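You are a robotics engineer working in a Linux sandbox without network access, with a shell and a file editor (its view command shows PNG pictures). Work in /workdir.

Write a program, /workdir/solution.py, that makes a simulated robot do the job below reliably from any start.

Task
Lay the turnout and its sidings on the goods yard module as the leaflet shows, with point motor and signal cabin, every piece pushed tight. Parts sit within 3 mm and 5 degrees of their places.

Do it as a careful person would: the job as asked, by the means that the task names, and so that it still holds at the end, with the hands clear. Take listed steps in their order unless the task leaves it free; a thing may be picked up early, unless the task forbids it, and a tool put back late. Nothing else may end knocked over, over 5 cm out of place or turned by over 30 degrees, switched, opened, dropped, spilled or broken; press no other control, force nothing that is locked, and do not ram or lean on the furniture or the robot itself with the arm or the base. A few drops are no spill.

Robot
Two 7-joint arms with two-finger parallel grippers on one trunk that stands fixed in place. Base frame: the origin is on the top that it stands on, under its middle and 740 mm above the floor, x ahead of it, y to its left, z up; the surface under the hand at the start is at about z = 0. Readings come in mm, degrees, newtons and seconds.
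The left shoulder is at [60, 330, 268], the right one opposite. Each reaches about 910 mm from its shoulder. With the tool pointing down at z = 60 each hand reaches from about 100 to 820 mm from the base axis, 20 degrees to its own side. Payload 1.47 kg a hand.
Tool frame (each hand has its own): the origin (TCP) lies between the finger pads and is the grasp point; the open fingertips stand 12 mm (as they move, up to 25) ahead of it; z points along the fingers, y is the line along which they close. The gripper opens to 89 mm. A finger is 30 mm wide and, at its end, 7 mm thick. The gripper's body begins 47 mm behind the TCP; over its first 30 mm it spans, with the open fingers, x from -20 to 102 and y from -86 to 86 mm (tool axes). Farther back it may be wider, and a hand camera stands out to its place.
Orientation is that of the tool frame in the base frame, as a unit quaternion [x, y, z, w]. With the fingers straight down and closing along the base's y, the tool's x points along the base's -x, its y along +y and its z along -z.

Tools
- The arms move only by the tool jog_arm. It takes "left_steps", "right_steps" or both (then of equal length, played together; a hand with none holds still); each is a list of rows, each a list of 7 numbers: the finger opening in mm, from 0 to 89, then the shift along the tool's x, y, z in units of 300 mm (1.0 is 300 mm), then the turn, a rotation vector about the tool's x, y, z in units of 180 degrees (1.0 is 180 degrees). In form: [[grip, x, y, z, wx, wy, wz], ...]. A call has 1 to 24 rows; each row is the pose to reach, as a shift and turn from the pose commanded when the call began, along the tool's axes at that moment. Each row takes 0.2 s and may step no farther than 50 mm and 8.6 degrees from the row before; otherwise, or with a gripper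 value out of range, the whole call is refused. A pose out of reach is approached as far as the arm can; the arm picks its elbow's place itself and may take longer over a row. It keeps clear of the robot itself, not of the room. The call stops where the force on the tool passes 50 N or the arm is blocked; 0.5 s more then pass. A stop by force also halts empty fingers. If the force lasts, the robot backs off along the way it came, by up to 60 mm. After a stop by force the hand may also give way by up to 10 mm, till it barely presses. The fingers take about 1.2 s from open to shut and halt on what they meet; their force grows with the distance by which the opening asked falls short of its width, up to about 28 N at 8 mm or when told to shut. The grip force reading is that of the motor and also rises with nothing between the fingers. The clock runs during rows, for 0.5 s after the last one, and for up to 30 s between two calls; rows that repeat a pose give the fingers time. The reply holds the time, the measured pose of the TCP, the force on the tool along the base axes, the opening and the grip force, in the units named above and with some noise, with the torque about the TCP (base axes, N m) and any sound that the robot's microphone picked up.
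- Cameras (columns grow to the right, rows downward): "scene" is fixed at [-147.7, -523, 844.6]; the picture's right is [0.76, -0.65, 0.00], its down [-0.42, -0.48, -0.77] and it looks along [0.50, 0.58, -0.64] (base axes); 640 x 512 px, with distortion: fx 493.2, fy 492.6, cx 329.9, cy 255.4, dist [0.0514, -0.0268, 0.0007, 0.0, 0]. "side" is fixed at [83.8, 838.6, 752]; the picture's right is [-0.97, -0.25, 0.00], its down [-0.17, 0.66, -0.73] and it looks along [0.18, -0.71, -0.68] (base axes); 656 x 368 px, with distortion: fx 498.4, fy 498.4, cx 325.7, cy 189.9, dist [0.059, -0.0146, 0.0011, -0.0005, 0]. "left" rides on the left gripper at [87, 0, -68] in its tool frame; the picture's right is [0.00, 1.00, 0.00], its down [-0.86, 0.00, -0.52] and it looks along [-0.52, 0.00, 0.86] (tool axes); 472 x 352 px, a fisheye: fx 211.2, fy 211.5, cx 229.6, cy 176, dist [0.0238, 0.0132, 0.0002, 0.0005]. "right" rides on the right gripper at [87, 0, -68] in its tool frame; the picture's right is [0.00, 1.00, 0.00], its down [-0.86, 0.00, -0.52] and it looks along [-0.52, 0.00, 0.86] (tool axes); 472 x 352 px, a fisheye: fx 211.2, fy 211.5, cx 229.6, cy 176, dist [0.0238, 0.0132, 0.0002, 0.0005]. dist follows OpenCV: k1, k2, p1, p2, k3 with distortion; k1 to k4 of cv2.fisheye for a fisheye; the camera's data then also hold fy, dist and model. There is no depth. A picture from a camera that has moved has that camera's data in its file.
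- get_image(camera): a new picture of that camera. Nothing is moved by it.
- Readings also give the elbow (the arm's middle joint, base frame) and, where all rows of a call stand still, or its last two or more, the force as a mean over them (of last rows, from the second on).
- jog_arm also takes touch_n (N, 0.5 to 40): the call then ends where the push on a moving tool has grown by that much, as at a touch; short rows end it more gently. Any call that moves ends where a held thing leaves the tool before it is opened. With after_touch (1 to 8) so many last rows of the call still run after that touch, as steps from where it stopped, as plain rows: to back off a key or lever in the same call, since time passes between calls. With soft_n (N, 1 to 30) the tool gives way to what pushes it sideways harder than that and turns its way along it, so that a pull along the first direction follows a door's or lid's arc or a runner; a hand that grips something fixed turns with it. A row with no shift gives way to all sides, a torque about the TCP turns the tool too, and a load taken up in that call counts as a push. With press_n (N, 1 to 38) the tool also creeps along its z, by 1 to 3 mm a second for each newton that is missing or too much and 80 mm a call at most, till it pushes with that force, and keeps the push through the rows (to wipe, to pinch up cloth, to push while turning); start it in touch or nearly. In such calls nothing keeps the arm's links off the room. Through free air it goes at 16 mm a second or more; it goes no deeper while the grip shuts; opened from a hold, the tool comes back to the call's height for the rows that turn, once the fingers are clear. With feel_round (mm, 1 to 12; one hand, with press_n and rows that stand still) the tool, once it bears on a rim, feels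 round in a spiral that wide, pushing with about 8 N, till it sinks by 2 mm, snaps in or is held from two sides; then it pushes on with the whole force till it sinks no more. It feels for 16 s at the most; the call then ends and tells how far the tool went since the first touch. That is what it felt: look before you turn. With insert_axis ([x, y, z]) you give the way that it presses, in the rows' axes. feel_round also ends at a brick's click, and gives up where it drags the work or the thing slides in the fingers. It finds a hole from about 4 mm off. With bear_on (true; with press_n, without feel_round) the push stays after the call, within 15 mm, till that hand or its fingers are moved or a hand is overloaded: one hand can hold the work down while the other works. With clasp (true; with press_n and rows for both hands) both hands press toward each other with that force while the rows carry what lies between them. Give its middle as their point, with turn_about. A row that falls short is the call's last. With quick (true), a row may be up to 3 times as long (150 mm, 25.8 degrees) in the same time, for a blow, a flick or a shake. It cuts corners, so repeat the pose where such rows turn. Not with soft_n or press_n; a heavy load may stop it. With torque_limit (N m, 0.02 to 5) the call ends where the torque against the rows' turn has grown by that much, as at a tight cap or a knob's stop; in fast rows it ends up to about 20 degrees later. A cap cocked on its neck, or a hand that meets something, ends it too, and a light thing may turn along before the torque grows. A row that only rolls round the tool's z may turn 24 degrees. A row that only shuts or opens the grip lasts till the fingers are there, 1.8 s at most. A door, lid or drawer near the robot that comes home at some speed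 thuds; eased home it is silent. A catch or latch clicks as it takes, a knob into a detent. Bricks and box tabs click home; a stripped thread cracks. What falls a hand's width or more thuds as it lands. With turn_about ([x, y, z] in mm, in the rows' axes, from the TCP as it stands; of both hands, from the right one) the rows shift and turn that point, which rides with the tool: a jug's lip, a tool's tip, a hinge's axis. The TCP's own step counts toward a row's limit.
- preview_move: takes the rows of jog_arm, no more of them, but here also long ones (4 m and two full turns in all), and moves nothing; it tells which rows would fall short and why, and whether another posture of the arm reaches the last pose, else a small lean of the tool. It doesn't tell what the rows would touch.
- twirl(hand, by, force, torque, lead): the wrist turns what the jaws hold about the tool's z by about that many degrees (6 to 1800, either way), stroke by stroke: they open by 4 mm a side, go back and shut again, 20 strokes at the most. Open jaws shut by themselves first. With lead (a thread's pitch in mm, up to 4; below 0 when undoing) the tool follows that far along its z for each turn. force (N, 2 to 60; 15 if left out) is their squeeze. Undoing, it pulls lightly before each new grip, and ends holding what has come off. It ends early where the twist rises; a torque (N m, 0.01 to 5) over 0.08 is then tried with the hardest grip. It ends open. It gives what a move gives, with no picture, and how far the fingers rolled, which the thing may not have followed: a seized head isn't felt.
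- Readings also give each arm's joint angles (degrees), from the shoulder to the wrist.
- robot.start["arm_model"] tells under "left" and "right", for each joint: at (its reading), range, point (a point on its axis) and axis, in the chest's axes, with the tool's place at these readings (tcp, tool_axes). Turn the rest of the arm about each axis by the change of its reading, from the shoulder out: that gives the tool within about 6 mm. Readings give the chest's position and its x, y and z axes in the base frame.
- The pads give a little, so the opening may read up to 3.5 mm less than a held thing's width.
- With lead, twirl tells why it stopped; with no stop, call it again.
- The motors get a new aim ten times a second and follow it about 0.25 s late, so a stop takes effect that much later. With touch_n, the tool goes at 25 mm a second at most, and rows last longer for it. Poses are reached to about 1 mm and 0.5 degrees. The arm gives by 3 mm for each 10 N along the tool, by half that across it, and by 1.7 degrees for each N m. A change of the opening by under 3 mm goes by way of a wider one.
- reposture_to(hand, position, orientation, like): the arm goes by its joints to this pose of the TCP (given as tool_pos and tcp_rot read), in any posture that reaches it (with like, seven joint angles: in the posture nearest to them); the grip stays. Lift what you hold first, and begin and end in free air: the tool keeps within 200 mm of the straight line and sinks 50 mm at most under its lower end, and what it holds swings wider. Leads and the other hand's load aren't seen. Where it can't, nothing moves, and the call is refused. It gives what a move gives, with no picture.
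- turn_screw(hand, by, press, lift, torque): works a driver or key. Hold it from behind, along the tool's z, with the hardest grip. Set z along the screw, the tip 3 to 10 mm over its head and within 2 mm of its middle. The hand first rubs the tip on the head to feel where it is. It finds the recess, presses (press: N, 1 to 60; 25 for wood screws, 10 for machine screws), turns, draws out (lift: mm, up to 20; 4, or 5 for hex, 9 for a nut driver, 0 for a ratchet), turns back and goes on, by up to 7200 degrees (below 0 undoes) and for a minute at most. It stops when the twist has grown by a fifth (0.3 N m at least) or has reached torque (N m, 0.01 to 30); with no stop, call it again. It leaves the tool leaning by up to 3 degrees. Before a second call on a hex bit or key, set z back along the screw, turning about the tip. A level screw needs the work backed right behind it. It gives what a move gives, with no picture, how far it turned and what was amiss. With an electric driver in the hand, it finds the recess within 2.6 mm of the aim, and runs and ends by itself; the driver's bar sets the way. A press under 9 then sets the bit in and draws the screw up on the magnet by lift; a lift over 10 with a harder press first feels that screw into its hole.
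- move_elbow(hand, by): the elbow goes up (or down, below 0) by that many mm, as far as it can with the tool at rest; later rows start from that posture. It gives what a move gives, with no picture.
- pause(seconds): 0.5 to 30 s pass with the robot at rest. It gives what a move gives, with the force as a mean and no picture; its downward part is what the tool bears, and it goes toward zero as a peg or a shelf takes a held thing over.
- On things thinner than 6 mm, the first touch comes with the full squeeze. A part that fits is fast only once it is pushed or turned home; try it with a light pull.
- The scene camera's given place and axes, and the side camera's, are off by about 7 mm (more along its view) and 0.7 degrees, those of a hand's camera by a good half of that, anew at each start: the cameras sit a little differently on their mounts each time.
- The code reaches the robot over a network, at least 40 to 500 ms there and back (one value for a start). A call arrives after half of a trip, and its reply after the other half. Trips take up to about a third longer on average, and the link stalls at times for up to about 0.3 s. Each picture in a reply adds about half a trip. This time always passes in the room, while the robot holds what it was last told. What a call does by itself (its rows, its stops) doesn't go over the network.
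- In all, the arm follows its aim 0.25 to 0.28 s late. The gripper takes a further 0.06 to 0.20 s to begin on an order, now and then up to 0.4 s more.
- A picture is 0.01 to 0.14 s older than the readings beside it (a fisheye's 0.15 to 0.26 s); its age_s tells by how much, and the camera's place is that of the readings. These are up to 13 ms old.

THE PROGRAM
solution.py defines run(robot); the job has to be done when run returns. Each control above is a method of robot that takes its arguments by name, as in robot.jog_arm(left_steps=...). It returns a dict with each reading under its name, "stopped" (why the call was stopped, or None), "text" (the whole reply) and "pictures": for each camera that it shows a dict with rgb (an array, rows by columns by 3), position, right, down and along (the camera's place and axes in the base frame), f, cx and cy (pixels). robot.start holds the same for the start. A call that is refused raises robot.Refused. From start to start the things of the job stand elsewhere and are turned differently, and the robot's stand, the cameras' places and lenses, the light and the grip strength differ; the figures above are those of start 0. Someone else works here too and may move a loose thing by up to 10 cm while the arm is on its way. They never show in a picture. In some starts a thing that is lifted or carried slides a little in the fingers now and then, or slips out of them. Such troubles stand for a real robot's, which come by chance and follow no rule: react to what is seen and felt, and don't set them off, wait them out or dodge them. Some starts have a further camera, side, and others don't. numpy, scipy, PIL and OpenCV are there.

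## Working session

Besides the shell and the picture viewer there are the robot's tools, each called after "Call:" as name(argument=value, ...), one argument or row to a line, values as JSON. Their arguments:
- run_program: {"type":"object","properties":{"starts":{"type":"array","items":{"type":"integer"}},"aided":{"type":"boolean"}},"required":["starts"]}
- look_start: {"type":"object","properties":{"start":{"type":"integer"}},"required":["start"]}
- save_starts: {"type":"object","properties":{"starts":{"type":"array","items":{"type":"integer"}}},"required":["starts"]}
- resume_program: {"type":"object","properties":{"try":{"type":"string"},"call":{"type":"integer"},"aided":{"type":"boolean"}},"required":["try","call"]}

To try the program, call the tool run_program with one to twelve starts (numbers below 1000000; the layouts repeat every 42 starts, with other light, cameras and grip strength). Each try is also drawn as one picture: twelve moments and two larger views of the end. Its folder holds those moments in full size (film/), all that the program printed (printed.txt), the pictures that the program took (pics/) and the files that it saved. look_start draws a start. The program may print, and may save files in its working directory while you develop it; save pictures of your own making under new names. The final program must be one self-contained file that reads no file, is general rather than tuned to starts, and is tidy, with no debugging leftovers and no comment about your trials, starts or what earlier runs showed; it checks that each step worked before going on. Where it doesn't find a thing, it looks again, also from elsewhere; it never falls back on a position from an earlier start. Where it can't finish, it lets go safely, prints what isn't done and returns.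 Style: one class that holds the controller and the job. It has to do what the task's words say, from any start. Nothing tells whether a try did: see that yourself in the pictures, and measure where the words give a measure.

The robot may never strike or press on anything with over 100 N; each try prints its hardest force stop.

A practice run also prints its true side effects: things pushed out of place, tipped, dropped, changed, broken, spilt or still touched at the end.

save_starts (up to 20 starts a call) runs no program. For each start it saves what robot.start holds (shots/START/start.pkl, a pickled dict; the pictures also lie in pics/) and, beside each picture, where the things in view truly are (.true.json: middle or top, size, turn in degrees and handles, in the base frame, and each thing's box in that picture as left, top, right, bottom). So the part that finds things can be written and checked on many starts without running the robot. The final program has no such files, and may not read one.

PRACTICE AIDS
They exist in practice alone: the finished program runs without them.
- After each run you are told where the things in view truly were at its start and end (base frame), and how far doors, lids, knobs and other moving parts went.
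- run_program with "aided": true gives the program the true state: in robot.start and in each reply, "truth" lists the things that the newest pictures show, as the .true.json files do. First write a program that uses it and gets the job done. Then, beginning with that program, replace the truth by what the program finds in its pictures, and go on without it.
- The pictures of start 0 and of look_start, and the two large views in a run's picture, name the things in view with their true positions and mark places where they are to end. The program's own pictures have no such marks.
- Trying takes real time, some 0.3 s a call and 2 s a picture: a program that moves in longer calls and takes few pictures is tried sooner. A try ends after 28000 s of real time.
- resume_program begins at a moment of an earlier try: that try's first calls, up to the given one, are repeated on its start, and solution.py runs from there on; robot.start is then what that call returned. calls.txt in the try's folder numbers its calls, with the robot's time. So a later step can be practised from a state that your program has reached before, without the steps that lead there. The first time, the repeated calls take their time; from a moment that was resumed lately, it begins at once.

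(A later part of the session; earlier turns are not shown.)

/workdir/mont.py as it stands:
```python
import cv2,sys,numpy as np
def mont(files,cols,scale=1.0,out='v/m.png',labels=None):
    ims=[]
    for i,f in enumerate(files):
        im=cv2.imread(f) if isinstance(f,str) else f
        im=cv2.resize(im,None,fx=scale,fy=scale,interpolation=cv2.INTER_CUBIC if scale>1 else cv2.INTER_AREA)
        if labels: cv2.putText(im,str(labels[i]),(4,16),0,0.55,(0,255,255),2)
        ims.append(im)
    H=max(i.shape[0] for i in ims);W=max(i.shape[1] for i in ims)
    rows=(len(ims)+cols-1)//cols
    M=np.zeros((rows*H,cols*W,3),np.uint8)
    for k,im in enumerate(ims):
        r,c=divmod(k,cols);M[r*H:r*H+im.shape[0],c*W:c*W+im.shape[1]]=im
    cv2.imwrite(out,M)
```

View /workdir/v/m.png

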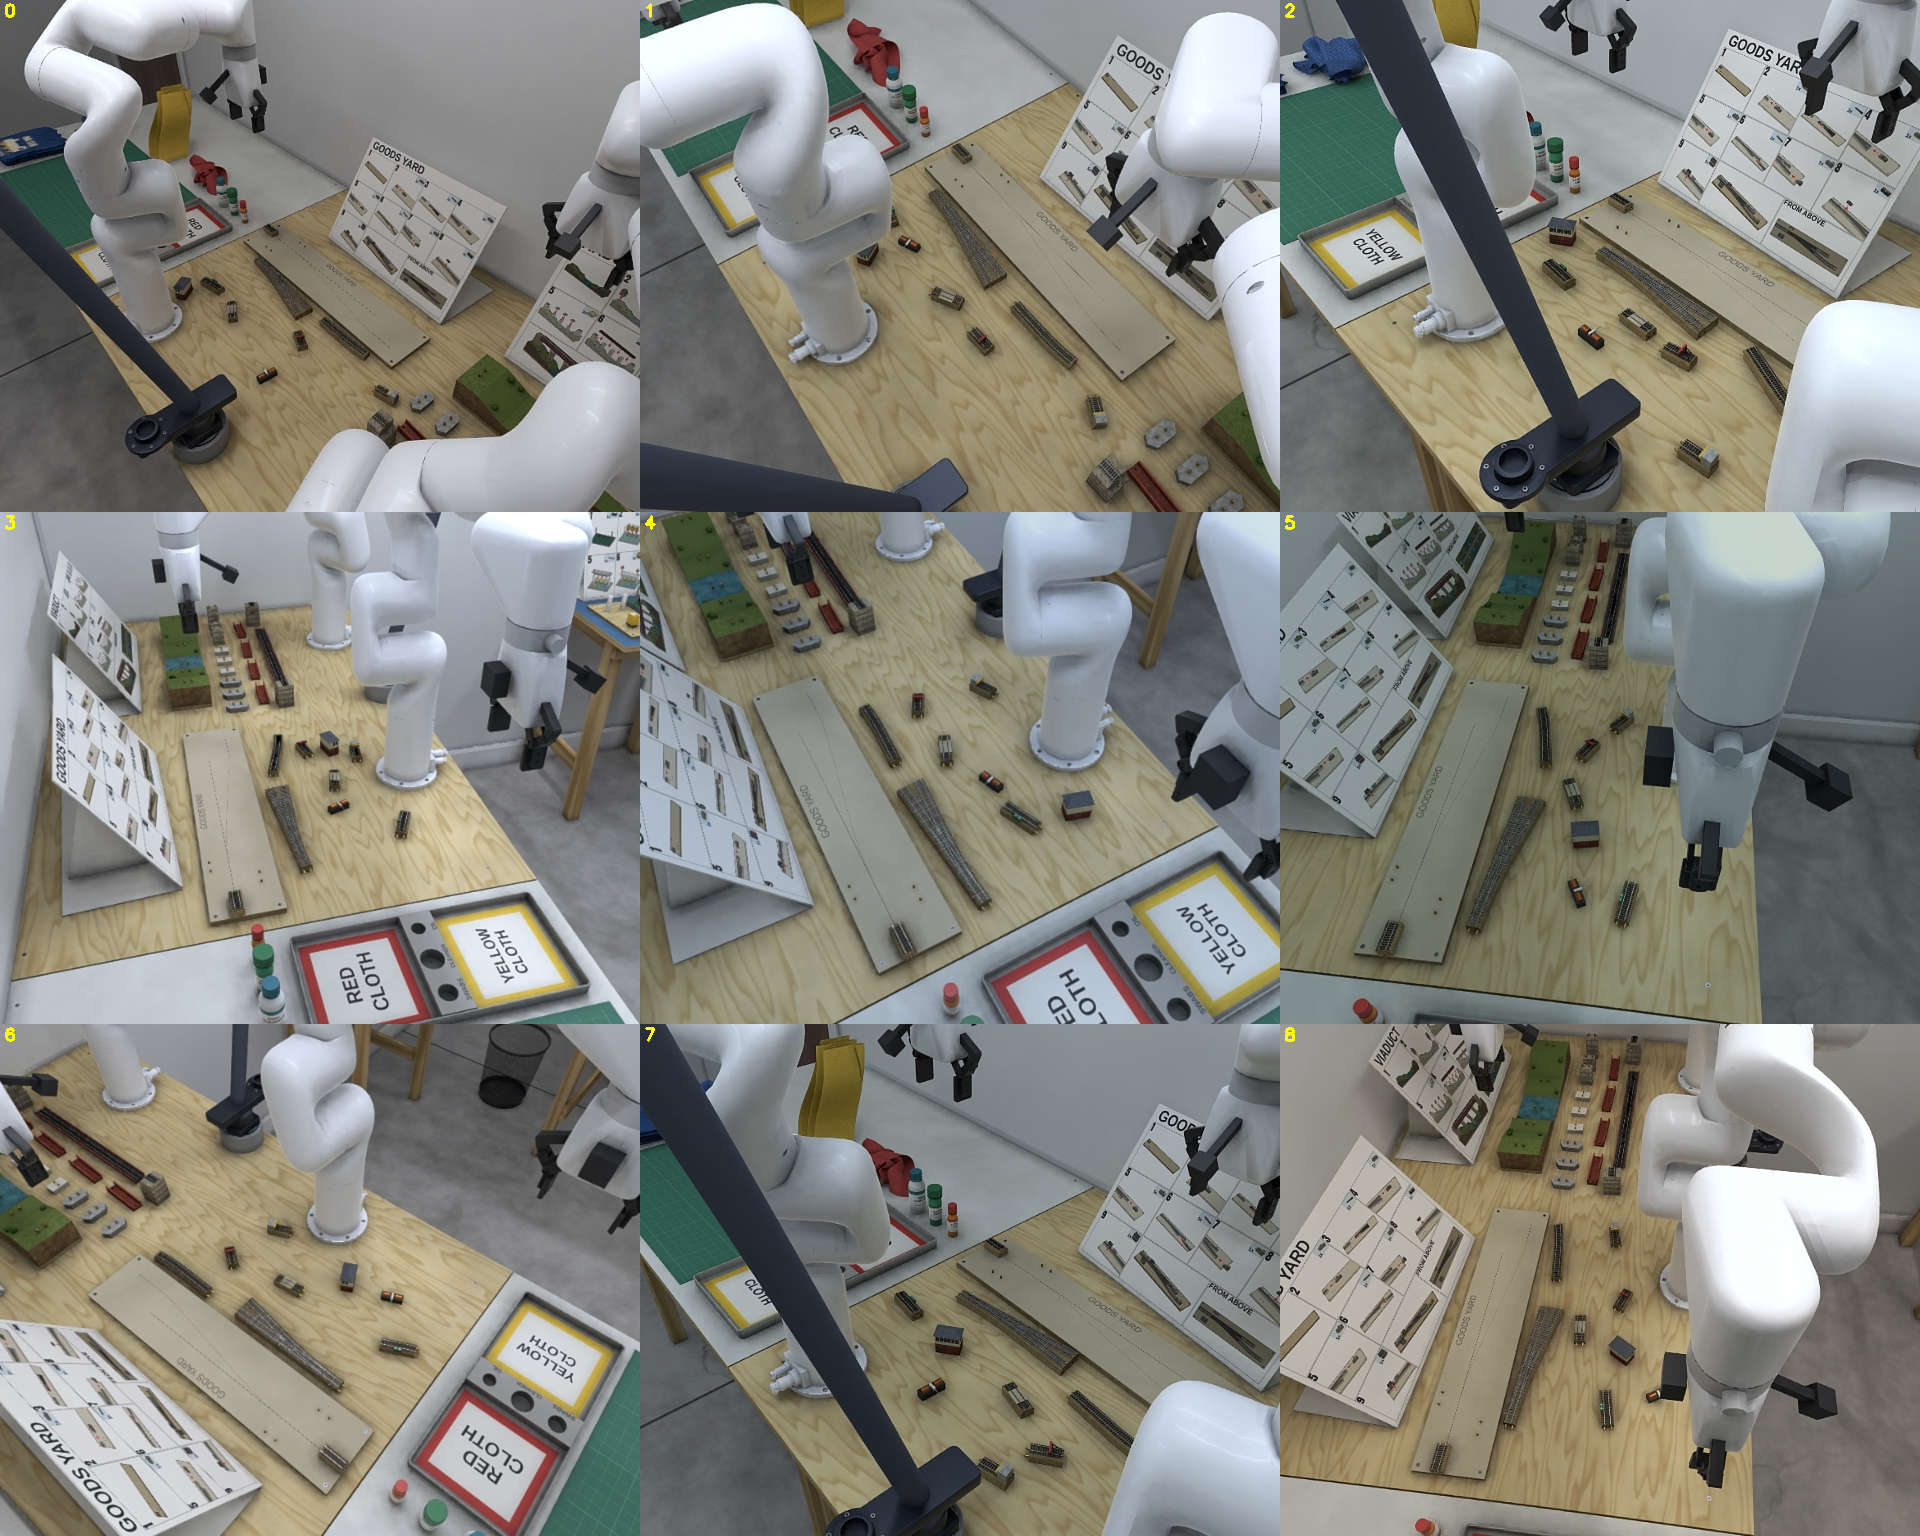

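```bash
cd /workdir; python3 - <<'E'
import json,pickle
names=set()
for i in range(30):
    s=pickle.load(open(f'/workdir/shots/{i}/start.pkl','rb'))
    t=json.load(open(f'/workdir/shots/{i}/pics/000_scene.true.json'))['things']
    names|={x['name'] for x in t}
    print(i,'side' in s['pictures'],s['left_tool_pos'],s['right_tool_pos'])
    print('    ',*[(x['name'][:5],*map(int,x['centre'][:2]),int(x.get('yaw',999))) for x in t if 'centre' in x and any(w in x['name'] for w in ('section','buffer','motor','cabin','goods')) and 'girder' not in x['name']])
print(names)
for i in range(30):
    t=json.load(open(f'/workdir/shots/{i}/pics/000_scene.true.json'))['things']
    for x in t:
        if 'goods' in x['name'] and i<10: print(i,x)
E
```

```text
0 True [441.5, 468.9, 337.4] [549.7, -329.9, 337.3]
     ('feede', 220, 350, 13) ('turno', 342, 245, -4) ('level', 212, 241, -29) ('red b', 279, 68, -21) ('curve', 357, 11, 10) ('concr', 321, -154, 13) ('point', 169, 41, 175) ('signa', 157, 371, -145)
1 True [68.1, 730.3, 348.9] [389.2, 42.3, 325.5]
     ('feede', 259, 499, -16) ('turno', 335, 371, -3) ('level', 239, 275, 29) ('red b', 238, 174, 4) ('curve', 330, 123, 11) ('concr', 312, -29, -29) ('point', 244, 407, -67) ('signa', 176, 435, 32) ('goods', 659, 191, -87)
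2 True [441.0, 478.1, 253.3] [462.2, 22.1, 305.2]
     ('feede', 209, 311, -4) ('turno', 289, 190, 3) ('level', 226, 145, 1) ('red b', 225, 61, 11) ('curve', 281, -63, -14) ('concr', 124, -68, 8) ('point', 164, 167, 91) ('signa', 274, 379, -55) ('goods', 603, 188, -94)
3 True [68.3, 730.5, 335.4] [456.5, 76.0, 280.9]
     ('feede', 126, 498, -27) ('turno', 323, 453, 5) ('level', 215, 332, -13) ('red b', 250, 208, 13) ('curve', 315, 211, -8) ('concr', 146, 249, -7) ('point', 227, 420, -163) ('signa', 196, 212, -74) ('goods', 647, 355, -86)
4 True [185.9, 710.2, 349.3] [387.7, 54.3, 306.5]
     ('feede', 209, 432, 22) ('turno', 326, 415, 5) ('level', 253, 255, -22) ('red b', 249, 140, -27) ('curve', 335, 171, 6) ('concr', 124, 158, 27) ('point', 222, 348, 110) ('signa', 127, 458, -17) ('goods', 629, 202, -93)
5 True [68.2, 730.2, 348.9] [387.6, 55.6, 301.4]
     ('feede', 136, 635, -9) ('turno', 325, 585, -5) ('level', 247, 443, 25) ('red b', 238, 342, -29) ('curve', 322, 317, 21) ('concr', 184, 264, -35) ('point', 206, 622, -61) ('signa', 213, 529, 12)
6 True [68.1, 730.3, 337.2] [462.3, 21.5, 280.3]
     ('feede', 228, 601, 25) ('turno', 339, 448, 0) ('level', 250, 363, 6) ('red b', 273, 230, -35) ('curve', 357, 185, 7) ('concr', 158, 258, 23) ('point', 154, 533, 113) ('signa', 171, 443, 27)
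7 True [392.4, 446.5, 336.2] [533.4, 1.4, 273.9]
     ('feede', 240, 365, -6) ('turno', 330, 208, 9) ('level', 239, 91, -13) ('red b', 201, -5, 38) ('curve', 304, -26, 5) ('concr', 130, 19, 15) ('point', 154, 179, -3) ('signa', 232, 240, -52) ('goods', 650, 67, -98)
8 True [68.3, 730.5, 349.1] [506.0, 16.2, 241.7]
     ('feede', 196, 614, 11) ('turno', 338, 545, -4) ('level', 266, 465, 6) ('red b', 193, 390, -20) ('curve', 342, 287, 16) ('concr', 226, 233, 12) ('point', 106, 579, -149) ('signa', 181, 503, -32)
9 True [347.8, 538.1, 349.1] [461.2, 37.4, 256.4]
     ('feede', 221, 499, 11) ('turno', 331, 348, -8) ('level', 218, 286, 26) ('red b', 226, 113, 24) ('curve', 322, 93, -20) ('concr', 173, 58, 3) ('point', 326, 539, -179) ('signa', 151, 453, -91) ('goods', 614, 209, -92)
10 True [312.4, 405.2, 246.4] [511.8, -10.7, 305.1]
     ('feede', 206, 334, 1) ('turno', 269, 280, 0) ('level', 214, 99, 28) ('red b', 158, -15, -32) ('curve', 275, -26, 13) ('concr', 305, -162, -23) ('point', 306, 99, 75) ('signa', 168, 192, -172) ('goods', 564, 181, -88)
11 True [293.5, 455.7, 255.5] [462.4, 16.7, 302.4]
     ('feede', 226, 324, 8) ('turno', 321, 280, 6) ('level', 220, 141, -25) ('red b', 261, -9, -21) ('curve', 339, -10, 9) ('concr', 191, -62, 22) ('point', 172, 226, -169) ('signa', 87, 102, -156) ('goods', 610, 79, -93)
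12 True [348.5, 537.7, 349.0] [462.8, 5.0, 314.5]
     ('feede', 217, 415, 11) ('turno', 308, 313, 1) ('level', 248, 196, 10) ('red b', 274, 117, -6) ('curve', 312, -26, -9) ('concr', 193, -27, -33) ('point', 190, 47, 63) ('signa', 178, 251, 173) ('goods', 659, 184, -89)
13 True [364.8, 442.8, 345.6] [388.2, 51.4, 319.6]
     ('feede', 253, 511, -3) ('turno', 329, 477, -7) ('level', 213, 351, -20) ('red b', 244, 207, 30) ('curve', 344, 184, 3) ('concr', 246, 136, -9) ('point', 142, 553, -62) ('signa', 184, 201, -93) ('goods', 668, 330, -92)
14 True [490.5, 403.1, 244.0] [388.6, -48.8, 299.2]
     ('feede', 241, 341, 0) ('turno', 312, 197, 4) ('level', 197, 85, -6) ('red b', 259, -57, -26) ('curve', 349, -95, -4) ('concr', 178, -93, -27) ('point', 184, 7, -174) ('signa', 178, 278, 159) ('goods', 623, 192, -89)
15 True [68.0, 730.3, 307.4] [455.5, 81.4, 277.6]
     ('feede', 135, 497, 39) ('turno', 321, 489, 8) ('level', 205, 342, 8) ('red b', 248, 190, -17) ('curve', 316, 228, 0) ('concr', 274, 108, 9) ('point', 147, 261, -173) ('signa', 217, 443, 47)
16 True [68.3, 730.6, 340.0] [461.8, 31.9, 286.4]
     ('feede', 132, 631, -21) ('turno', 336, 580, -7) ('level', 234, 436, -29) ('red b', 203, 359, -8) ('curve', 313, 363, -13) ('concr', 189, 265, -15) ('point', 158, 488, -147) ('signa', 233, 612, 53)
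17 True [67.7, 730.2, 349.0] [387.9, 53.8, 301.6]
     ('feede', 234, 683, 27) ('turno', 325, 575, -6) ('level', 237, 439, -12) ('red b', 207, 342, 5) ('curve', 329, 320, 24) ('concr', 237, 228, 36) ('point', 129, 494, -50) ('signa', 121, 640, 69)
18 True [396.0, 458.6, 321.0] [462.6, 3.2, 311.2]
     ('feede', 192, 317, -7) ('turno', 330, 336, 6) ('level', 206, 195, 10) ('red b', 245, 66, 40) ('curve', 350, 25, 0) ('concr', 299, -115, 31) ('point', 332, 155, 4) ('signa', 137, 64, -105) ('goods', 653, 203, -95)
19 True [68.4, 730.4, 349.1] [462.9, 1.8, 276.1]
     ('feede', 137, 597, -3) ('turno', 327, 592, 4) ('level', 265, 446, 3) ('red b', 295, 353, -24) ('curve', 358, 337, 0) ('concr', 191, 236, -25) ('point', 187, 306, 39) ('signa', 195, 530, 95)
20 True [67.9, 730.2, 348.9] [457.7, 70.6, 243.9]
     ('feede', 196, 576, 20) ('turno', 309, 486, 1) ('level', 242, 359, 23) ('red b', 201, 268, -23) ('curve', 340, 178, -10) ('concr', 159, 177, -13) ('point', 144, 435, -80) ('signa', 118, 555, -12)
21 True [68.2, 730.3, 320.7] [390.1, 34.2, 300.6]
     ('feede', 247, 621, -8) ('turno', 321, 491, -9) ('level', 223, 325, -10) ('red b', 232, 218, 24) ('curve', 331, 260, 11) ('concr', 346, 131, -32) ('point', 171, 558, 24) ('signa', 168, 399, -43)
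22 True [427.8, 472.0, 305.3] [505.5, 16.9, 252.3]
     ('feede', 208, 248, -22) ('turno', 294, 225, 4) ('level', 197, 136, 6) ('red b', 121, 100, 35) ('curve', 272, -4, 9) ('concr', 274, -133, 21) ('point', 102, 230, 105) ('signa', 120, -36, 55) ('goods', 577, 110, -89)
23 True [435.2, 469.3, 248.4] [389.2, 42.8, 287.1]
     ('feede', 164, 341, 26) ('turno', 328, 287, 10) ('level', 244, 171, 2) ('red b', 249, -19, 15) ('curve', 339, 48, -10) ('concr', 316, -82, -33) ('point', 192, 240, 177) ('signa', 183, 39, 104) ('goods', 642, 64, -83)
24 True [331.1, 508.5, 349.1] [384.3, 75.4, 340.8]
     ('feede', 233, 373, 27) ('turno', 313, 322, 0) ('level', 231, 286, -7) ('red b', 220, 178, 8) ('curve', 336, 99, 27) ('concr', 316, -32, -13) ('point', 177, 91, 152) ('signa', 197, 485, 117) ('goods', 662, 264, -90)
25 True [427.1, 477.5, 275.8] [456.7, 74.3, 258.2]
     ('feede', 244, 384, 6) ('turno', 320, 322, 10) ('level', 203, 205, -17) ('red b', 245, 108, -15) ('curve', 347, 71, 20) ('concr', 219, -12, 13) ('point', 209, 293, -165) ('signa', 170, 407, 168) ('goods', 636, 144, -90)
26 True [380.2, 515.7, 299.4] [461.9, 28.4, 298.7]
     ('feede', 163, 489, 16) ('turno', 302, 374, 0) ('level', 349, 203, 23) ('red b', 221, 164, -3) ('curve', 330, 74, 22) ('concr', 204, 35, 33) ('point', 215, 404, 142) ('signa', 149, 170, 48) ('goods', 649, 211, -97)
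27 True [441.4, 477.3, 280.6] [462.7, 1.6, 263.8]
     ('feede', 234, 422, 24) ('turno', 336, 437, 5) ('level', 210, 255, -16) ('red b', 262, 124, -16) ('curve', 340, 183, 4) ('concr', 253, 8, 5) ('point', 181, 526, -152) ('signa', 205, 324, -177) ('goods', 639, 229, -83)
28 True [68.2, 730.3, 317.3] [388.8, 46.3, 335.3]
     ('feede', 129, 610, 1) ('turno', 326, 571, 9) ('level', 203, 437, -10) ('red b', 262, 263, -9) ('curve', 346, 330, -4) ('concr', 175, 283, 18) ('point', 188, 624, -46) ('signa', 174, 517, 164)
29 True [389.8, 476.8, 333.7] [385.4, 68.7, 323.4]
     ('feede', 264, 390, -15) ('turno', 330, 322, 0) ('level', 218, 162, -20) ('red b', 258, -10, 10) ('curve', 348, 73, -7) ('concr', 235, -96, -10) ('point', 263, 292, -58) ('signa', 183, 239, 97) ('goods', 645, 186, -93)
{'goods yard leaflet', 'level crossing section', 'oil bottle', 'rail cleaner bottle', 'pier footing', 'track deck', 'feeder track section', 'viaduct leaflet', 'stone abutment', 'red polishing cloth', 'turnout section', 'red buffer stop', 'swab tube', 'curved track section', 'concrete buffer stop', 'pier cap', 'grey cleaning caddy', 'signal cabin', 'girder span', 'point motor'}
1 {'name': 'goods yard leaflet', 'centre': [659.0, 191.0, 133.0], 'size': [420.0, 193.0, 265.0], 'yaw': -87.0, 'tilt': 0, 'foot_top_z': [0.0, 265.0], 'box': [399, 34, 662, 322]}
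2 {'name': 'goods yard leaflet', 'centre': [603.0, 188.0, 133.0], 'size': [420.0, 193.0, 265.0], 'yaw': -94.0, 'tilt': 0, 'foot_top_z': [0.0, 265.0], 'box': [377, 27, 661, 301]}
3 {'name': 'goods yard leaflet', 'centre': [647.0, 355.0, 133.0], 'size': [420.0, 193.0, 265.0], 'yaw': -86.0, 'tilt': 0, 'foot_top_z': [0.0, 265.0], 'box': [51, 141, 183, 405]}
4 {'name': 'goods yard leaflet', 'centre': [629.0, 202.0, 133.0], 'size': [420.0, 193.0, 265.0], 'yaw': -93.0, 'tilt': 0, 'foot_top_z': [0.0, 265.0], 'box': [-2, 136, 174, 454]}
7 {'name': 'goods yard leaflet', 'centre': [650.0, 67.0, 133.0], 'size': [420.0, 193.0, 265.0], 'yaw': -98.0, 'tilt': 0, 'foot_top_z': [0.0, 265.0], 'box': [437, 79, 661, 370]}
9 {'name': 'goods yard leaflet', 'centre': [614.0, 209.0, 133.0], 'size': [420.0, 193.0, 265.0], 'yaw': -92.0, 'tilt': 0, 'foot_top_z': [0.0, 265.0], 'box': [405, 77, 572, 387]}
```

Call:
look_start(
  start=7,
)

```text
clock: 0.0
left_tool_pos: [392.4, 446.5, 336.2]
left_tcp_rot: [0.0, 1.0, 0.0, 0.0]
left_wrist_force: [0.0, 0.9, 1.2]
left_torque: [0.0, 0.01, -0.03]
left_opening: 88.8
left_grasp_force: 0.0
left_joint angles: [-44.7, -26.4, 19.8, 122.7, 8.7, 82.4, 152.0]
left_elbow: [10.9, 256.0, 551.6]
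right_tool_pos: [533.4, 1.4, 273.9]
right_tcp_rot: [0.0, 1.0, 0.0, 0.0]
right_wrist_force: [0.4, 0.0, -0.6]
right_torque: [0.01, 0.0, 0.02]
right_opening: 88.7
right_grasp_force: 0.1
right_joint angles: [17.8, 21.4, 21.7, 83.1, -8.0, 77.0, -140.0]
right_elbow: [199.5, -263.3, 520.6]
chest position: [-0.2, -0.2, 268.0]
chest axes: [[1.0, 0.0004, 0.0], [-0.0004, 1.0, 0.0], [0.0, 0.0, 1.0]]
pictures: runs/003_start7/pics/000_scene.png, runs/003_start7/pics/000_right.png, runs/003_start7/pics/000_left.png, runs/003_start7/pics/000_side.png
```

```bash
cd /workdir; python3 -c "
from mont import *
mont([f'runs/003_start7/pics/000_{c}.png' for c in ['scene','side','left','right']],2,1.5,'v/m.png')
"
```

```text
(no output)
```

View /workdir/v/m.png

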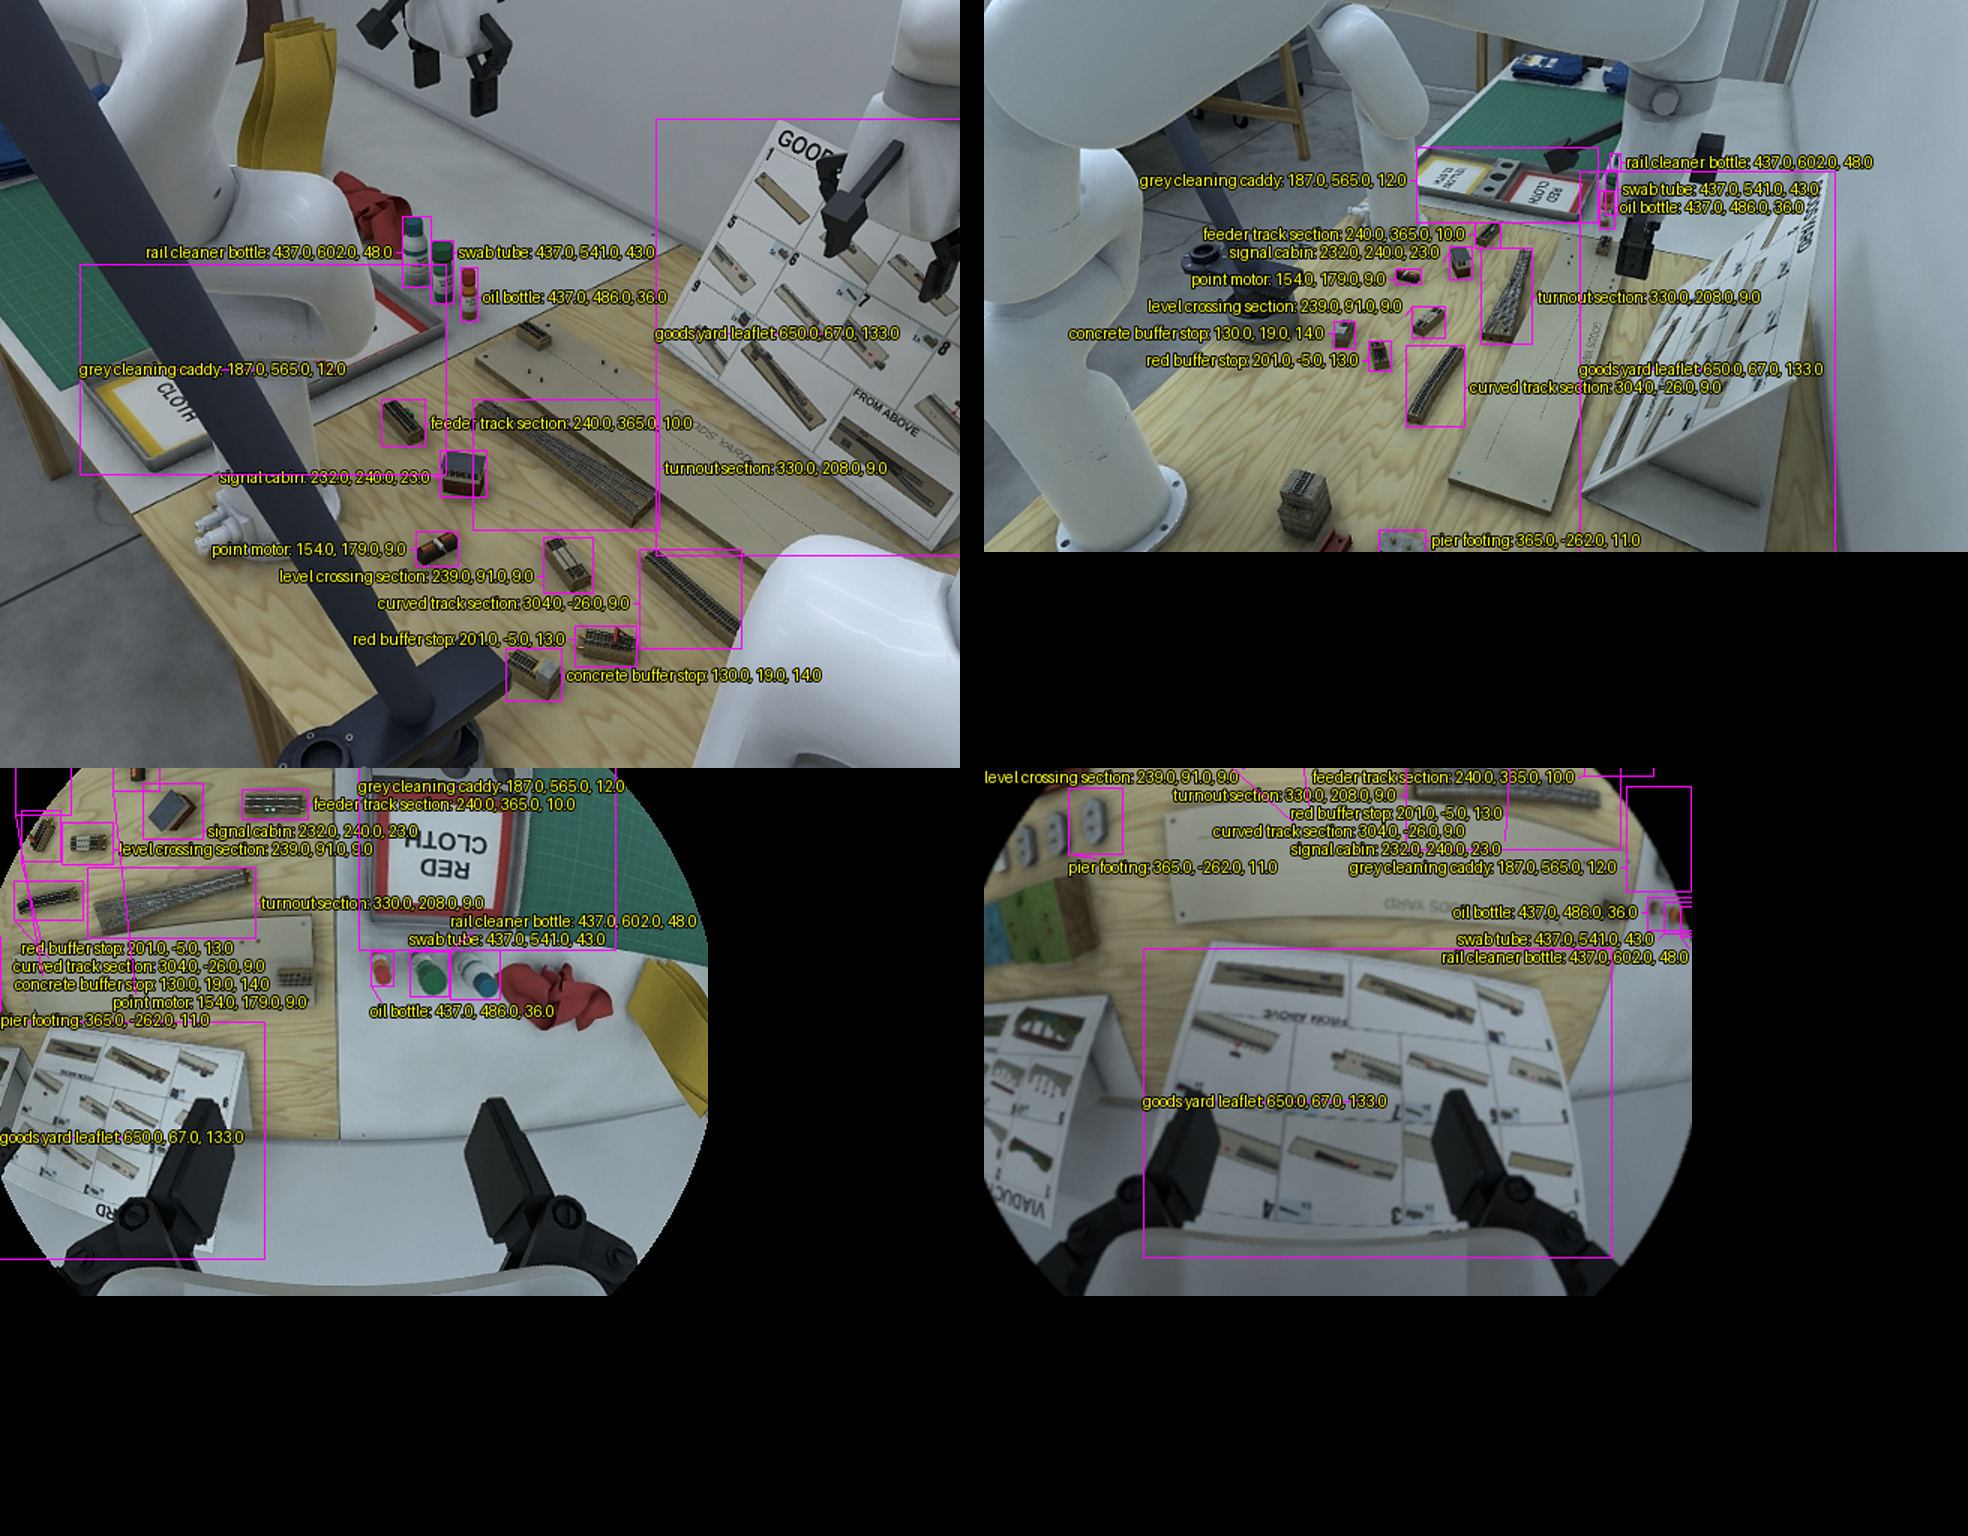

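```bash
cd /workdir; cat > lib0.py <<'E'
import numpy as np, cv2, pickle, math
from scipy.spatial.transform import Rotation as Rot
DOWN=np.diag([-1.,1.,-1.])
def Rz(a): return Rot.from_euler('z',a,degrees=True).as_matrix()
def Ry(a): return Rot.from_euler('y',a,degrees=True).as_matrix()
def Rx(a): return Rot.from_euler('x',a,degrees=True).as_matrix()
class X:
    def __init__(s,robot):
        s.r=robot; s.last=robot.start; s.grip={h:min(89,robot.start[h+'_opening']) for h in('left','right')}; s.log=[]; s.shots={}
    def pose(s,h):
        return np.array(s.last[h+'_tool_pos'],float),Rot.from_quat(s.last[h+'_tcp_rot']).as_matrix()
    def rows(s,h,p,R,grip=None,step=40,astep=7.5):
        p0,R0=s.pose(h); g=s.grip[h] if grip is None else grip
        d=R0.T@(np.array(p,float)-p0); w=Rot.from_matrix(R0.T@R).as_rotvec(degrees=True)
        n=max(1,math.ceil(np.linalg.norm(d)/step),math.ceil(np.linalg.norm(w)/astep))
        return [[g,*(d*k/n/300),*(w*k/n/180)] for k in range(1,n+1)]
    def jog(s,h,rows,**kw):
        rows=[[float(v) for v in r] for r in rows]
        s.last=s.r.jog_arm(**{h+'_steps':rows},**kw); s.grip[h]=rows[-1][0]
        if s.last['stopped']: print('STOP',s.last['stopped'])
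        return s.last
    def move(s,h,p,R,grip=None,step=40,**kw):
        for _ in range(4):
            rows=s.rows(h,p,R,grip,step)
            s.jog(h,rows[:24],**kw)
            if len(rows)<=24 or s.last['stopped']: break
        q,Q=s.pose(h)
        print(h,'move',np.round(p,1),'err',np.round(q-p,2),np.round(Rot.from_matrix(Q@R.T).as_rotvec(degrees=True),2),'t',s.last['clock'],s.last[h+'_joint angles'],list(s.last.get('pictures',{})))
    def shot(s,cam,name):
        r=s.r.get_image(camera=cam)
        pic=dict(r['pictures'][cam]); 
        for k in r:
            if k.endswith('_tool_pos') or k.endswith('_tcp_rot') or k.endswith('opening') or k=='truth': pic[k]=r[k]
        s.shots[name]=pic
        return r
    def save(s,fn='shots.pkl'):
        pickle.dump(s.shots,open(fn,'wb'))
E
cat > exp1.py <<'E'
def run(robot):
    x=X(robot)
    T={t['name']:t for t in robot.start['truth']}
    L=T['goods yard leaflet']; c=np.array(L['centre']); Y=Rz(L['yaw']+90)
    x.move('right',[420,-250,337],DOWN)
    print(x.last['text']); print({k:type(v) for k,v in x.last.items()})
    x.move('left',[350,c[1]+100,330],DOWN)
    r=x.shot('left','over'); print(r['text']); print(r.keys())
    foot=np.array([c[0],c[1],0])+Y@np.array([-96,0,0]); up=Y@np.array([0.451,0,0.892]); n=Y@np.array([-0.892,0,0.451]); side=Y@np.array([0,1.,0])
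    R=Y@Ry(-45)@DOWN
    k=0
    for v,us in ((220,(150,50,-50,-150)),(135,(-150,-50,50,150)),(50,(150,50,-50,-150))):
        for u in us:
            tgt=foot+up*v+side*u
            cam=tgt+n*125
            if v==50: cam=cam+np.array([0,0,10])
            p=cam-R@np.array([87,0,-68.])
            print('tip dist',(p+R[:,2]*25-foot)@n, p)
            x.move('left',p,R,grip=89)
            x.shot('left',f'leaf{k}');k+=1
    x.move('left',[350,c[1]+100,250],DOWN)
    x.save()
E
cat lib0.py exp1.py > solution.py; python3 - <<'E'
exec(open('/workdir/lib0.py').read())
R=Ry(-45)@DOWN; print(R, R@[-0.52,0,0.86]); n=np.array([-0.892,0,0.451])
for t in [(0,45,25),(15,45,25),(-15,45,25),(-20,86,-47),(102,86,-47)]:
    print(125+(R@(np.array(t)-[87,0,-68]))@n)
E
```

```text
[[-0.70710678  0.          0.70710678]
 [ 0.          1.          0.        ]
 [-0.70710678  0.         -0.70710678]] [ 0.97580736  0.         -0.24041631]
9.553504262797148
14.231015620346142
4.875992905248111
71.69121976634617
109.73497880774481
```

```bash
cd /workdir; sed -i 's/Ry(-45)@DOWN/Ry(-40)@DOWN/; s/n\*125/n*140/' exp1.py; cat lib0.py exp1.py > solution.py
```

```text
(no output)
```

Call:
run_program(
  starts=[1],
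  aided=true,
)

```text
start 1: the program ran to its end; ended at 37 s after 28 calls; force stops 0; side effects: none; picture: runs/004_start1/film.png
truly, at the start (base frame, mm): feeder track section middle [259.0, 499.0, 10.0], turned -16.0 degrees; turnout section middle [335.0, 371.0, 9.0], turned -3.0 degrees; level crossing section middle [239.0, 275.0, 9.0], turned 29.0 degrees; red buffer stop middle [238.0, 174.0, 13.0], turned 4.0 degrees; curved track section middle [330.0, 123.0, 9.0], turned 11.0 degrees; concrete buffer stop middle [312.0, -29.0, 14.0], turned -29.0 degrees; point motor middle [244.0, 407.0, 9.0], turned -67.0 degrees; signal cabin middle [176.0, 435.0, 23.0], turned 32.0 degrees; pier footing middle [365.0, -112.0, 11.0], turned -91.0 degrees; grey cleaning caddy middle [187.0, 715.0, 12.0], turned -90.0 degrees; stone abutment middle [250.0, -114.0, 31.0], turned 94.0 degrees; pier footing middle [365.0, -174.0, 11.0], turned -91.0 degrees; goods yard leaflet middle [659.0, 191.0, 133.0], turned -87.0 degrees; girder span middle [297.0, -165.0, 8.0], turned -92.0 degrees; pier footing middle [365.0, -236.0, 11.0], turned -93.0 degrees
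truly, at the end (base frame, mm): feeder track section middle [259.0, 499.0, 10.0], turned -16.0 degrees; turnout section middle [335.0, 371.0, 9.0], turned -3.0 degrees; level crossing section middle [239.0, 275.0, 9.0], turned 29.0 degrees; red buffer stop middle [238.0, 174.0, 13.0], turned 4.0 degrees; curved track section middle [330.0, 123.0, 9.0], turned 11.0 degrees; concrete buffer stop middle [312.0, -29.0, 14.0], turned -29.0 degrees; point motor middle [244.0, 407.0, 9.0], turned -67.0 degrees; signal cabin middle [176.0, 435.0, 23.0], turned 32.0 degrees; pier footing middle [365.0, -236.0, 11.0], turned -93.0 degrees; pier cap middle [365.0, -299.0, 9.0], turned -87.0 degrees; pier footing middle [365.0, -174.0, 11.0], turned -91.0 degrees; girder span middle [297.0, -293.0, 8.0], turned -92.0 degrees; goods yard leaflet middle [659.0, 191.0, 133.0], turned -87.0 degrees; pier footing middle [365.0, -112.0, 11.0], turned -91.0 degrees; girder span middle [297.0, -165.0, 8.0], turned -92.0 degrees; viaduct leaflet middle [684.0, -357.0, 133.0], turned -90.0 degrees
.188753450569614 [639.8605231  340.20279442 263.21149991]
left move [639.9 340.2 263.2] err [ 0.34 -1.    0.59] [-0.16 -0.03  0.11] t 10.6 [-96.7, -53.8, 80.6, 122.5, 84.7, 48.0, 130.3] []
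tip dist 20.188753450569642 [645.09411873 240.33984094 263.21149991]
left move [645.1 240.3 263.2] err [-0.89 -1.14 -0.01] [ 0.25  0.24 -0.35] t 12.7 [-88.7, -60.1, 81.5, 119.6, 81.9, 47.4, 144.2] []
tip dist 20.188753450569656 [650.32771435 140.47688747 263.21149991]
left move [650.3 140.5 263.2] err [ 1.27  0.52 -0.81] [-0.19 -0.14  0.22] t 14.5 [-85.4, -65.0, 84.0, 112.2, 77.6, 47.4, 159.9] []
tip dist 20.188753450569656 [655.56130997  40.61393399 263.21149991]
left move [655.6  40.6 263.2] err [-0.96  0.29 -0.01] [-0.15 -0.24  0.11] t 16.5 [-85.4, -70.4, 85.1, 100.7, 73.3, 50.9, 174.8] []
tip dist 20.188753450569696 [617.27884676  38.60763511 187.39149991]
left move [617.3  38.6 187.4] err [ 0.42  0.19 -0.19] [0.09 0.23 0.08] t 19.1 [-78.1, -74.8, 90.5, 111.0, 80.5, 44.6, 172.6] []
tip dist 20.18875345056968 [612.04525114 138.47058859 187.39149991]
left move [612.  138.5 187.4] err [0.05 0.13 1.31] [ 0.03  0.12 -0.06] t 21.2 [-78.4, -68.5, 89.6, 122.6, 87.3, 41.2, 155.3] []
tip dist 20.18875345056966 [606.81165551 238.33354206 187.39149991]
left move [606.8 238.3 187.4] err [ 1.59  0.07 -0.39] [ 0.03  0.12 -0.06] t 23.1 [-83.6, -64.0, 87.6, 129.7, 94.9, 42.2, 137.2] []
tip dist 20.188753450569646 [601.57805989 338.19649554 187.39149991]
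left move [601.6 338.2 187.4] err [-0.38 -0.4  -0.29] [-0.03 -0.24 -0.21] t 24.9 [-92.5, -59.7, 85.1, 133.6, 100.1, 46.2, 120.1] []
tip dist 24.698753450569598 [563.29559667 336.19019665 121.57149991]
left move [563.3 336.2 121.6] err [0.1  0.11 0.23] [ 0.04 -0.39 -0.06] t 26.6 [-89.6, -61.9, 92.2, 141.4, 114.0, 43.4, 111.5] []
tip dist 24.698753450569612 [568.5291923  236.32724318 121.57149991]
left move [568.5 236.3 121.6] err [0.37 2.47 0.33] [0.2  0.13 0.12] t 29.3 [-79.5, -63.4, 95.8, 137.0, 107.2, 35.2, 129.6] []
tip dist 24.69875345056963 [573.76278792 136.4642897  121.57149991]
left move [573.8 136.5 121.6] err [ 0.44 -0.46 -0.17] [-0.03  0.34  0.41] t 31.1 [-74.2, -66.2, 99.3, 129.1, 95.4, 31.2, 151.5] []
tip dist 24.698753450569644 [578.99638355  36.60133623 121.57149991]
left move [579.   36.6 121.6] err [-0.2  -1.6  -0.37] [ 0.18 -0.02 -0.13] t 33.1 [-72.7, -71.4, 100.8, 118.3, 83.0, 32.2, 172.4] []
left move [350. 291. 250.] err [ 0.8  1.8 -1.4] [-0.23 -0.23  0.11] t 37.3 [-53.0, -55.8, 43.8, 143.2, 35.4, 84.5, 151.6] []
```

```bash
cd /workdir; ls -R runs/004_start1 | head -70; head -70 runs/004_start1/printed.txt; cat runs/004_start1/calls.txt | head -10
```

```text
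runs/004_start1:
calls.txt
film
film.png
pics
printed.txt
shots.pkl
solution.py

runs/004_start1/film:
00_0s.png
01_8s.png
02_8s.png
03_13s.png
04_19s.png
05_19s.png
06_25s.png
07_25s.png
08_31s.png
09_37s.png
10_37s.png
11_37s.png

runs/004_start1/pics:
000_left.json
000_left.png
000_right.json
000_right.png
000_scene.json
000_scene.png
000_side.json
000_side.png
004_left.json
004_left.png
006_left.json
006_left.png
009_left.json
009_left.png
011_left.json
011_left.png
013_left.json
013_left.png
016_left.json
016_left.png
018_left.json
018_left.png
020_left.json
020_left.png
023_left.json
023_left.png
025_left.json
025_left.png
027_left.json
027_left.png
030_left.json
030_left.png
032_left.json
032_left.png
right move [ 420 -250  337] err [ 1.1  0.  -0.9] [0.   0.   0.11] t 3.1 [29.3, -21.9, -13.6, 120.1, -5.1, 81.3, -162.6] []
clock: 3.1
left_tool_pos: [68.4, 730.3, 349.0]
left_tcp_rot: [0.0, 1.0, 0.0, 0.0]
left_wrist_force: [-0.3, 0.8, 0.1]
left_torque: [-0.02, -0.02, -0.02]
left_opening: 88.9
left_grasp_force: 0.1
left_joint angles: [-86.9, -15.0, -1.6, 112.7, -0.4, 82.3, 91.6]
left_elbow: [58.9, 306.7, 564.3]
right_tool_pos: [421.1, -250.0, 336.1]
right_tcp_rot: [-0.001, 1.0, 0.0, 0.0]
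right_wrist_force: [0.6, -0.4, 0.4]
right_torque: [0.01, -0.03, -0.02]
right_opening: 89.0
right_grasp_force: 0.1
right_joint angles: [29.3, -21.9, -13.6, 120.1, -5.1, 81.3, -162.6]
right_elbow: [9.4, -370.8, 558.8]
right joints allow a turn about the tool's z of: [360.0, -80.0]
chest position: [0.1, -0.1, 268.1]
chest axes: [[1.0, 0.0, 0.0], [0.0, 1.0, 0.0], [0.0, 0.0, 1.0]]
{'stopped': <class 'NoneType'>, 'text': <class 'str'>, 'clock': <class 'float'>, 'left_tool_pos': <class 'list'>, 'left_tcp_rot': <class 'list'>, 'left_wrist_force': <class 'list'>, 'left_torque': <class 'list'>, 'left_opening': <class 'float'>, 'left_grasp_force': <class 'float'>, 'left_joint angles': <class 'list'>, 'left_elbow': <class 'list'>, 'right_tool_pos': <class 'list'>, 'right_tcp_rot': <class 'list'>, 'right_wrist_force': <class 'list'>, 'right_torque': <class 'list'>, 'right_opening': <class 'float'>, 'right_grasp_force': <class 'float'>, 'right_joint angles': <class 'list'>, 'right_elbow': <class 'list'>, "right joints allow a turn about the tool's z of": <class 'list'>, 'chest position': <class 'list'>, 'chest axes': <class 'list'>, 'truth': <class 'list'>, 'pictures': <class 'dict'>}
left move [350. 291. 330.] err [-1.   1.4  0. ] [0. 0. 0.] t 7.5 [-68.8, -62.5, 41.3, 128.9, 37.0, 103.2, 143.1] []
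taken
dict_keys(['stopped', 'text', 'taken', 'truth', 'pictures'])
tip dist 20.188753450569614 [639.8605231  340.20279442 263.21149991]
left move [639.9 340.2 263.2] err [ 0.34 -1.    0.59] [-0.16 -0.03  0.11] t 10.6 [-96.7, -53.8, 80.6, 122.5, 84.7, 48.0, 130.3] []
tip dist 20.188753450569642 [645.09411873 240.33984094 263.21149991]
left move [645.1 240.3 263.2] err [-0.89 -1.14 -0.01] [ 0.25  0.24 -0.35] t 12.7 [-88.7, -60.1, 81.5, 119.6, 81.9, 47.4, 144.2] []
tip dist 20.188753450569656 [650.32771435 140.47688747 263.21149991]
left move [650.3 140.5 263.2] err [ 1.27  0.52 -0.81] [-0.19 -0.14  0.22] t 14.5 [-85.4, -65.0, 84.0, 112.2, 77.6, 47.4, 159.9] []
tip dist 20.188753450569656 [655.56130997  40.61393399 263.21149991]
left move [655.6  40.6 263.2] err [-0.96  0.29 -0.01] [-0.15 -0.24  0.11] t 16.5 [-85.4, -70.4, 85.1, 100.7, 73.3, 50.9, 174.8] []
tip dist 20.188753450569696 [617.27884676  38.60763511 187.39149991]
left move [617.3  38.6 187.4] err [ 0.42  0.19 -0.19] [0.09 0.23 0.08] t 19.1 [-78.1, -74.8, 90.5, 111.0, 80.5, 44.6, 172.6] []
tip dist 20.18875345056968 [612.04525114 138.47058859 187.39149991]
left move [612.  138.5 187.4] err [0.05 0.13 1.31] [ 0.03  0.12 -0.06] t 21.2 [-78.4, -68.5, 89.6, 122.6, 87.3, 41.2, 155.3] []
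tip dist 20.18875345056966 [606.81165551 238.33354206 187.39149991]
left move [606.8 238.3 187.4] err [ 1.59  0.07 -0.39] [ 0.03  0.12 -0.06] t 23.1 [-83.6, -64.0, 87.6, 129.7, 94.9, 42.2, 137.2] []
tip dist 20.188753450569646 [601.57805989 338.19649554 187.39149991]
left move [601.6 338.2 187.4] err [-0.38 -0.4  -0.29] [-0.03 -0.24 -0.21] t 24.9 [-92.5, -59.7, 85.1, 133.6, 100.1, 46.2, 120.1] []
tip dist 24.698753450569598 [563.29559667 336.19019665 121.57149991]
left move [563.3 336.2 121.6] err [0.1  0.11 0.23] [ 0.04 -0.39 -0.06] t 26.6 [-89.6, -61.9, 92.2, 141.4, 114.0, 43.4, 111.5] []
tip dist 24.698753450569612 [568.5291923  236.32724318 121.57149991]
left move [568.5 236.3 121.6] err [0.37 2.47 0.33] [0.2  0.13 0.12] t 29.3 [-79.5, -63.4, 95.8, 137.0, 107.2, 35.2, 129.6] []
tip dist 24.69875345056963 [573.76278792 136.4642897  121.57149991]
left move [573.8 136.5 121.6] err [ 0.44 -0.46 -0.17] [-0.03  0.34  0.41] t 31.1 [-74.2, -66.2, 99.3, 129.1, 95.4, 31.2, 151.5] []
tip dist 24.698753450569644 [578.99638355  36.60133623 121.57149991]
left move [579.   36.6 121.6] err [-0.2  -1.6  -0.37] [ 0.18 -0.02 -0.13] t 33.1 [-72.7, -71.4, 100.8, 118.3, 83.0, 32.2, 172.4] []
left move [350. 291. 250.] err [ 0.8  1.8 -1.4] [-0.23 -0.23  0.11] t 37.3 [-53.0, -55.8, 43.8, 143.2, 35.4, 84.5, 151.6] []
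1 3.1 s jog_arm
2 7.5 s jog_arm
3 7.8 s get_image
4 10.6 s jog_arm
5 11.0 s get_image
6 12.7 s jog_arm
7 12.9 s get_image
8 14.5 s jog_arm
9 14.8 s get_image
10 16.5 s jog_arm
```

```bash
cd /workdir; cat > vis.py <<'E'
import numpy as np, cv2, pickle
def project(c,P):
    P=np.asarray(P,float); d=P-np.asarray(c['position'])
    x=d@np.asarray(c['right']);y=d@np.asarray(c['down']);z=d@np.asarray(c['along']);k=c['dist']
    if c['model']=='fisheye':
        r=np.hypot(x,y)+1e-9;t=np.arctan2(r,z);t2=t*t
        s=t*(1+t2*(k[0]+t2*(k[1]+t2*(k[2]+t2*k[3]))))/r
        u,v=x*s,y*s
    else:
        a,b=x/z,y/z;r2=a*a+b*b;s=1+r2*(k[0]+r2*(k[1]+r2*k[4]))
        u=a*s+2*k[2]*a*b+k[3]*(r2+2*a*a);v=b*s+k[2]*(r2+2*b*b)+2*k[3]*a*b
    return np.stack([c['f']*u+c['cx'],c['fy']*v+c['cy']],-1)
def warp(c,o,ex,ey,w,h,res):
    U,V=np.meshgrid(np.arange(int(w/res))*res,np.arange(int(h/res))*res)
    P=np.asarray(o,float)+U[...,None]*np.asarray(ex,float)+V[...,None]*np.asarray(ey,float)
    q=project(c,P).astype(np.float32)
    return cv2.remap(np.ascontiguousarray(c['rgb'][...,::-1]),q[...,0],q[...,1],cv2.INTER_LANCZOS4)
E
python3 - <<'E'
from vis import *; from mont import mont; from lib0 import Rz
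S=pickle.load(open('runs/004_start1/shots.pkl','rb'))
Y=Rz(3);foot=np.array([659,191,0])+Y@np.array([-96,0,0]); up=Y@np.array([0.451,0,0.892]); side=Y@np.array([0,1.,0])
ims=[];k=0
for v,us in ((220,(150,50,-50,-150)),(135,(-150,-50,50,150)),(50,(150,50,-50,-150))):
    row=[]
    for u in us:
        c=S[f'leaf{k}'];k+=1
        row.append((u,warp(c,foot+up*(v+55)+side*(u+75),-side,-up,150,120,0.16)))
    ims+= [i for u,i in sorted(row,key=lambda a:-a[0])]
for r in range(3): mont(ims[4*r:4*r+4],2,1,f'v/l{r}.png')
E
```

```text
(no output)
```

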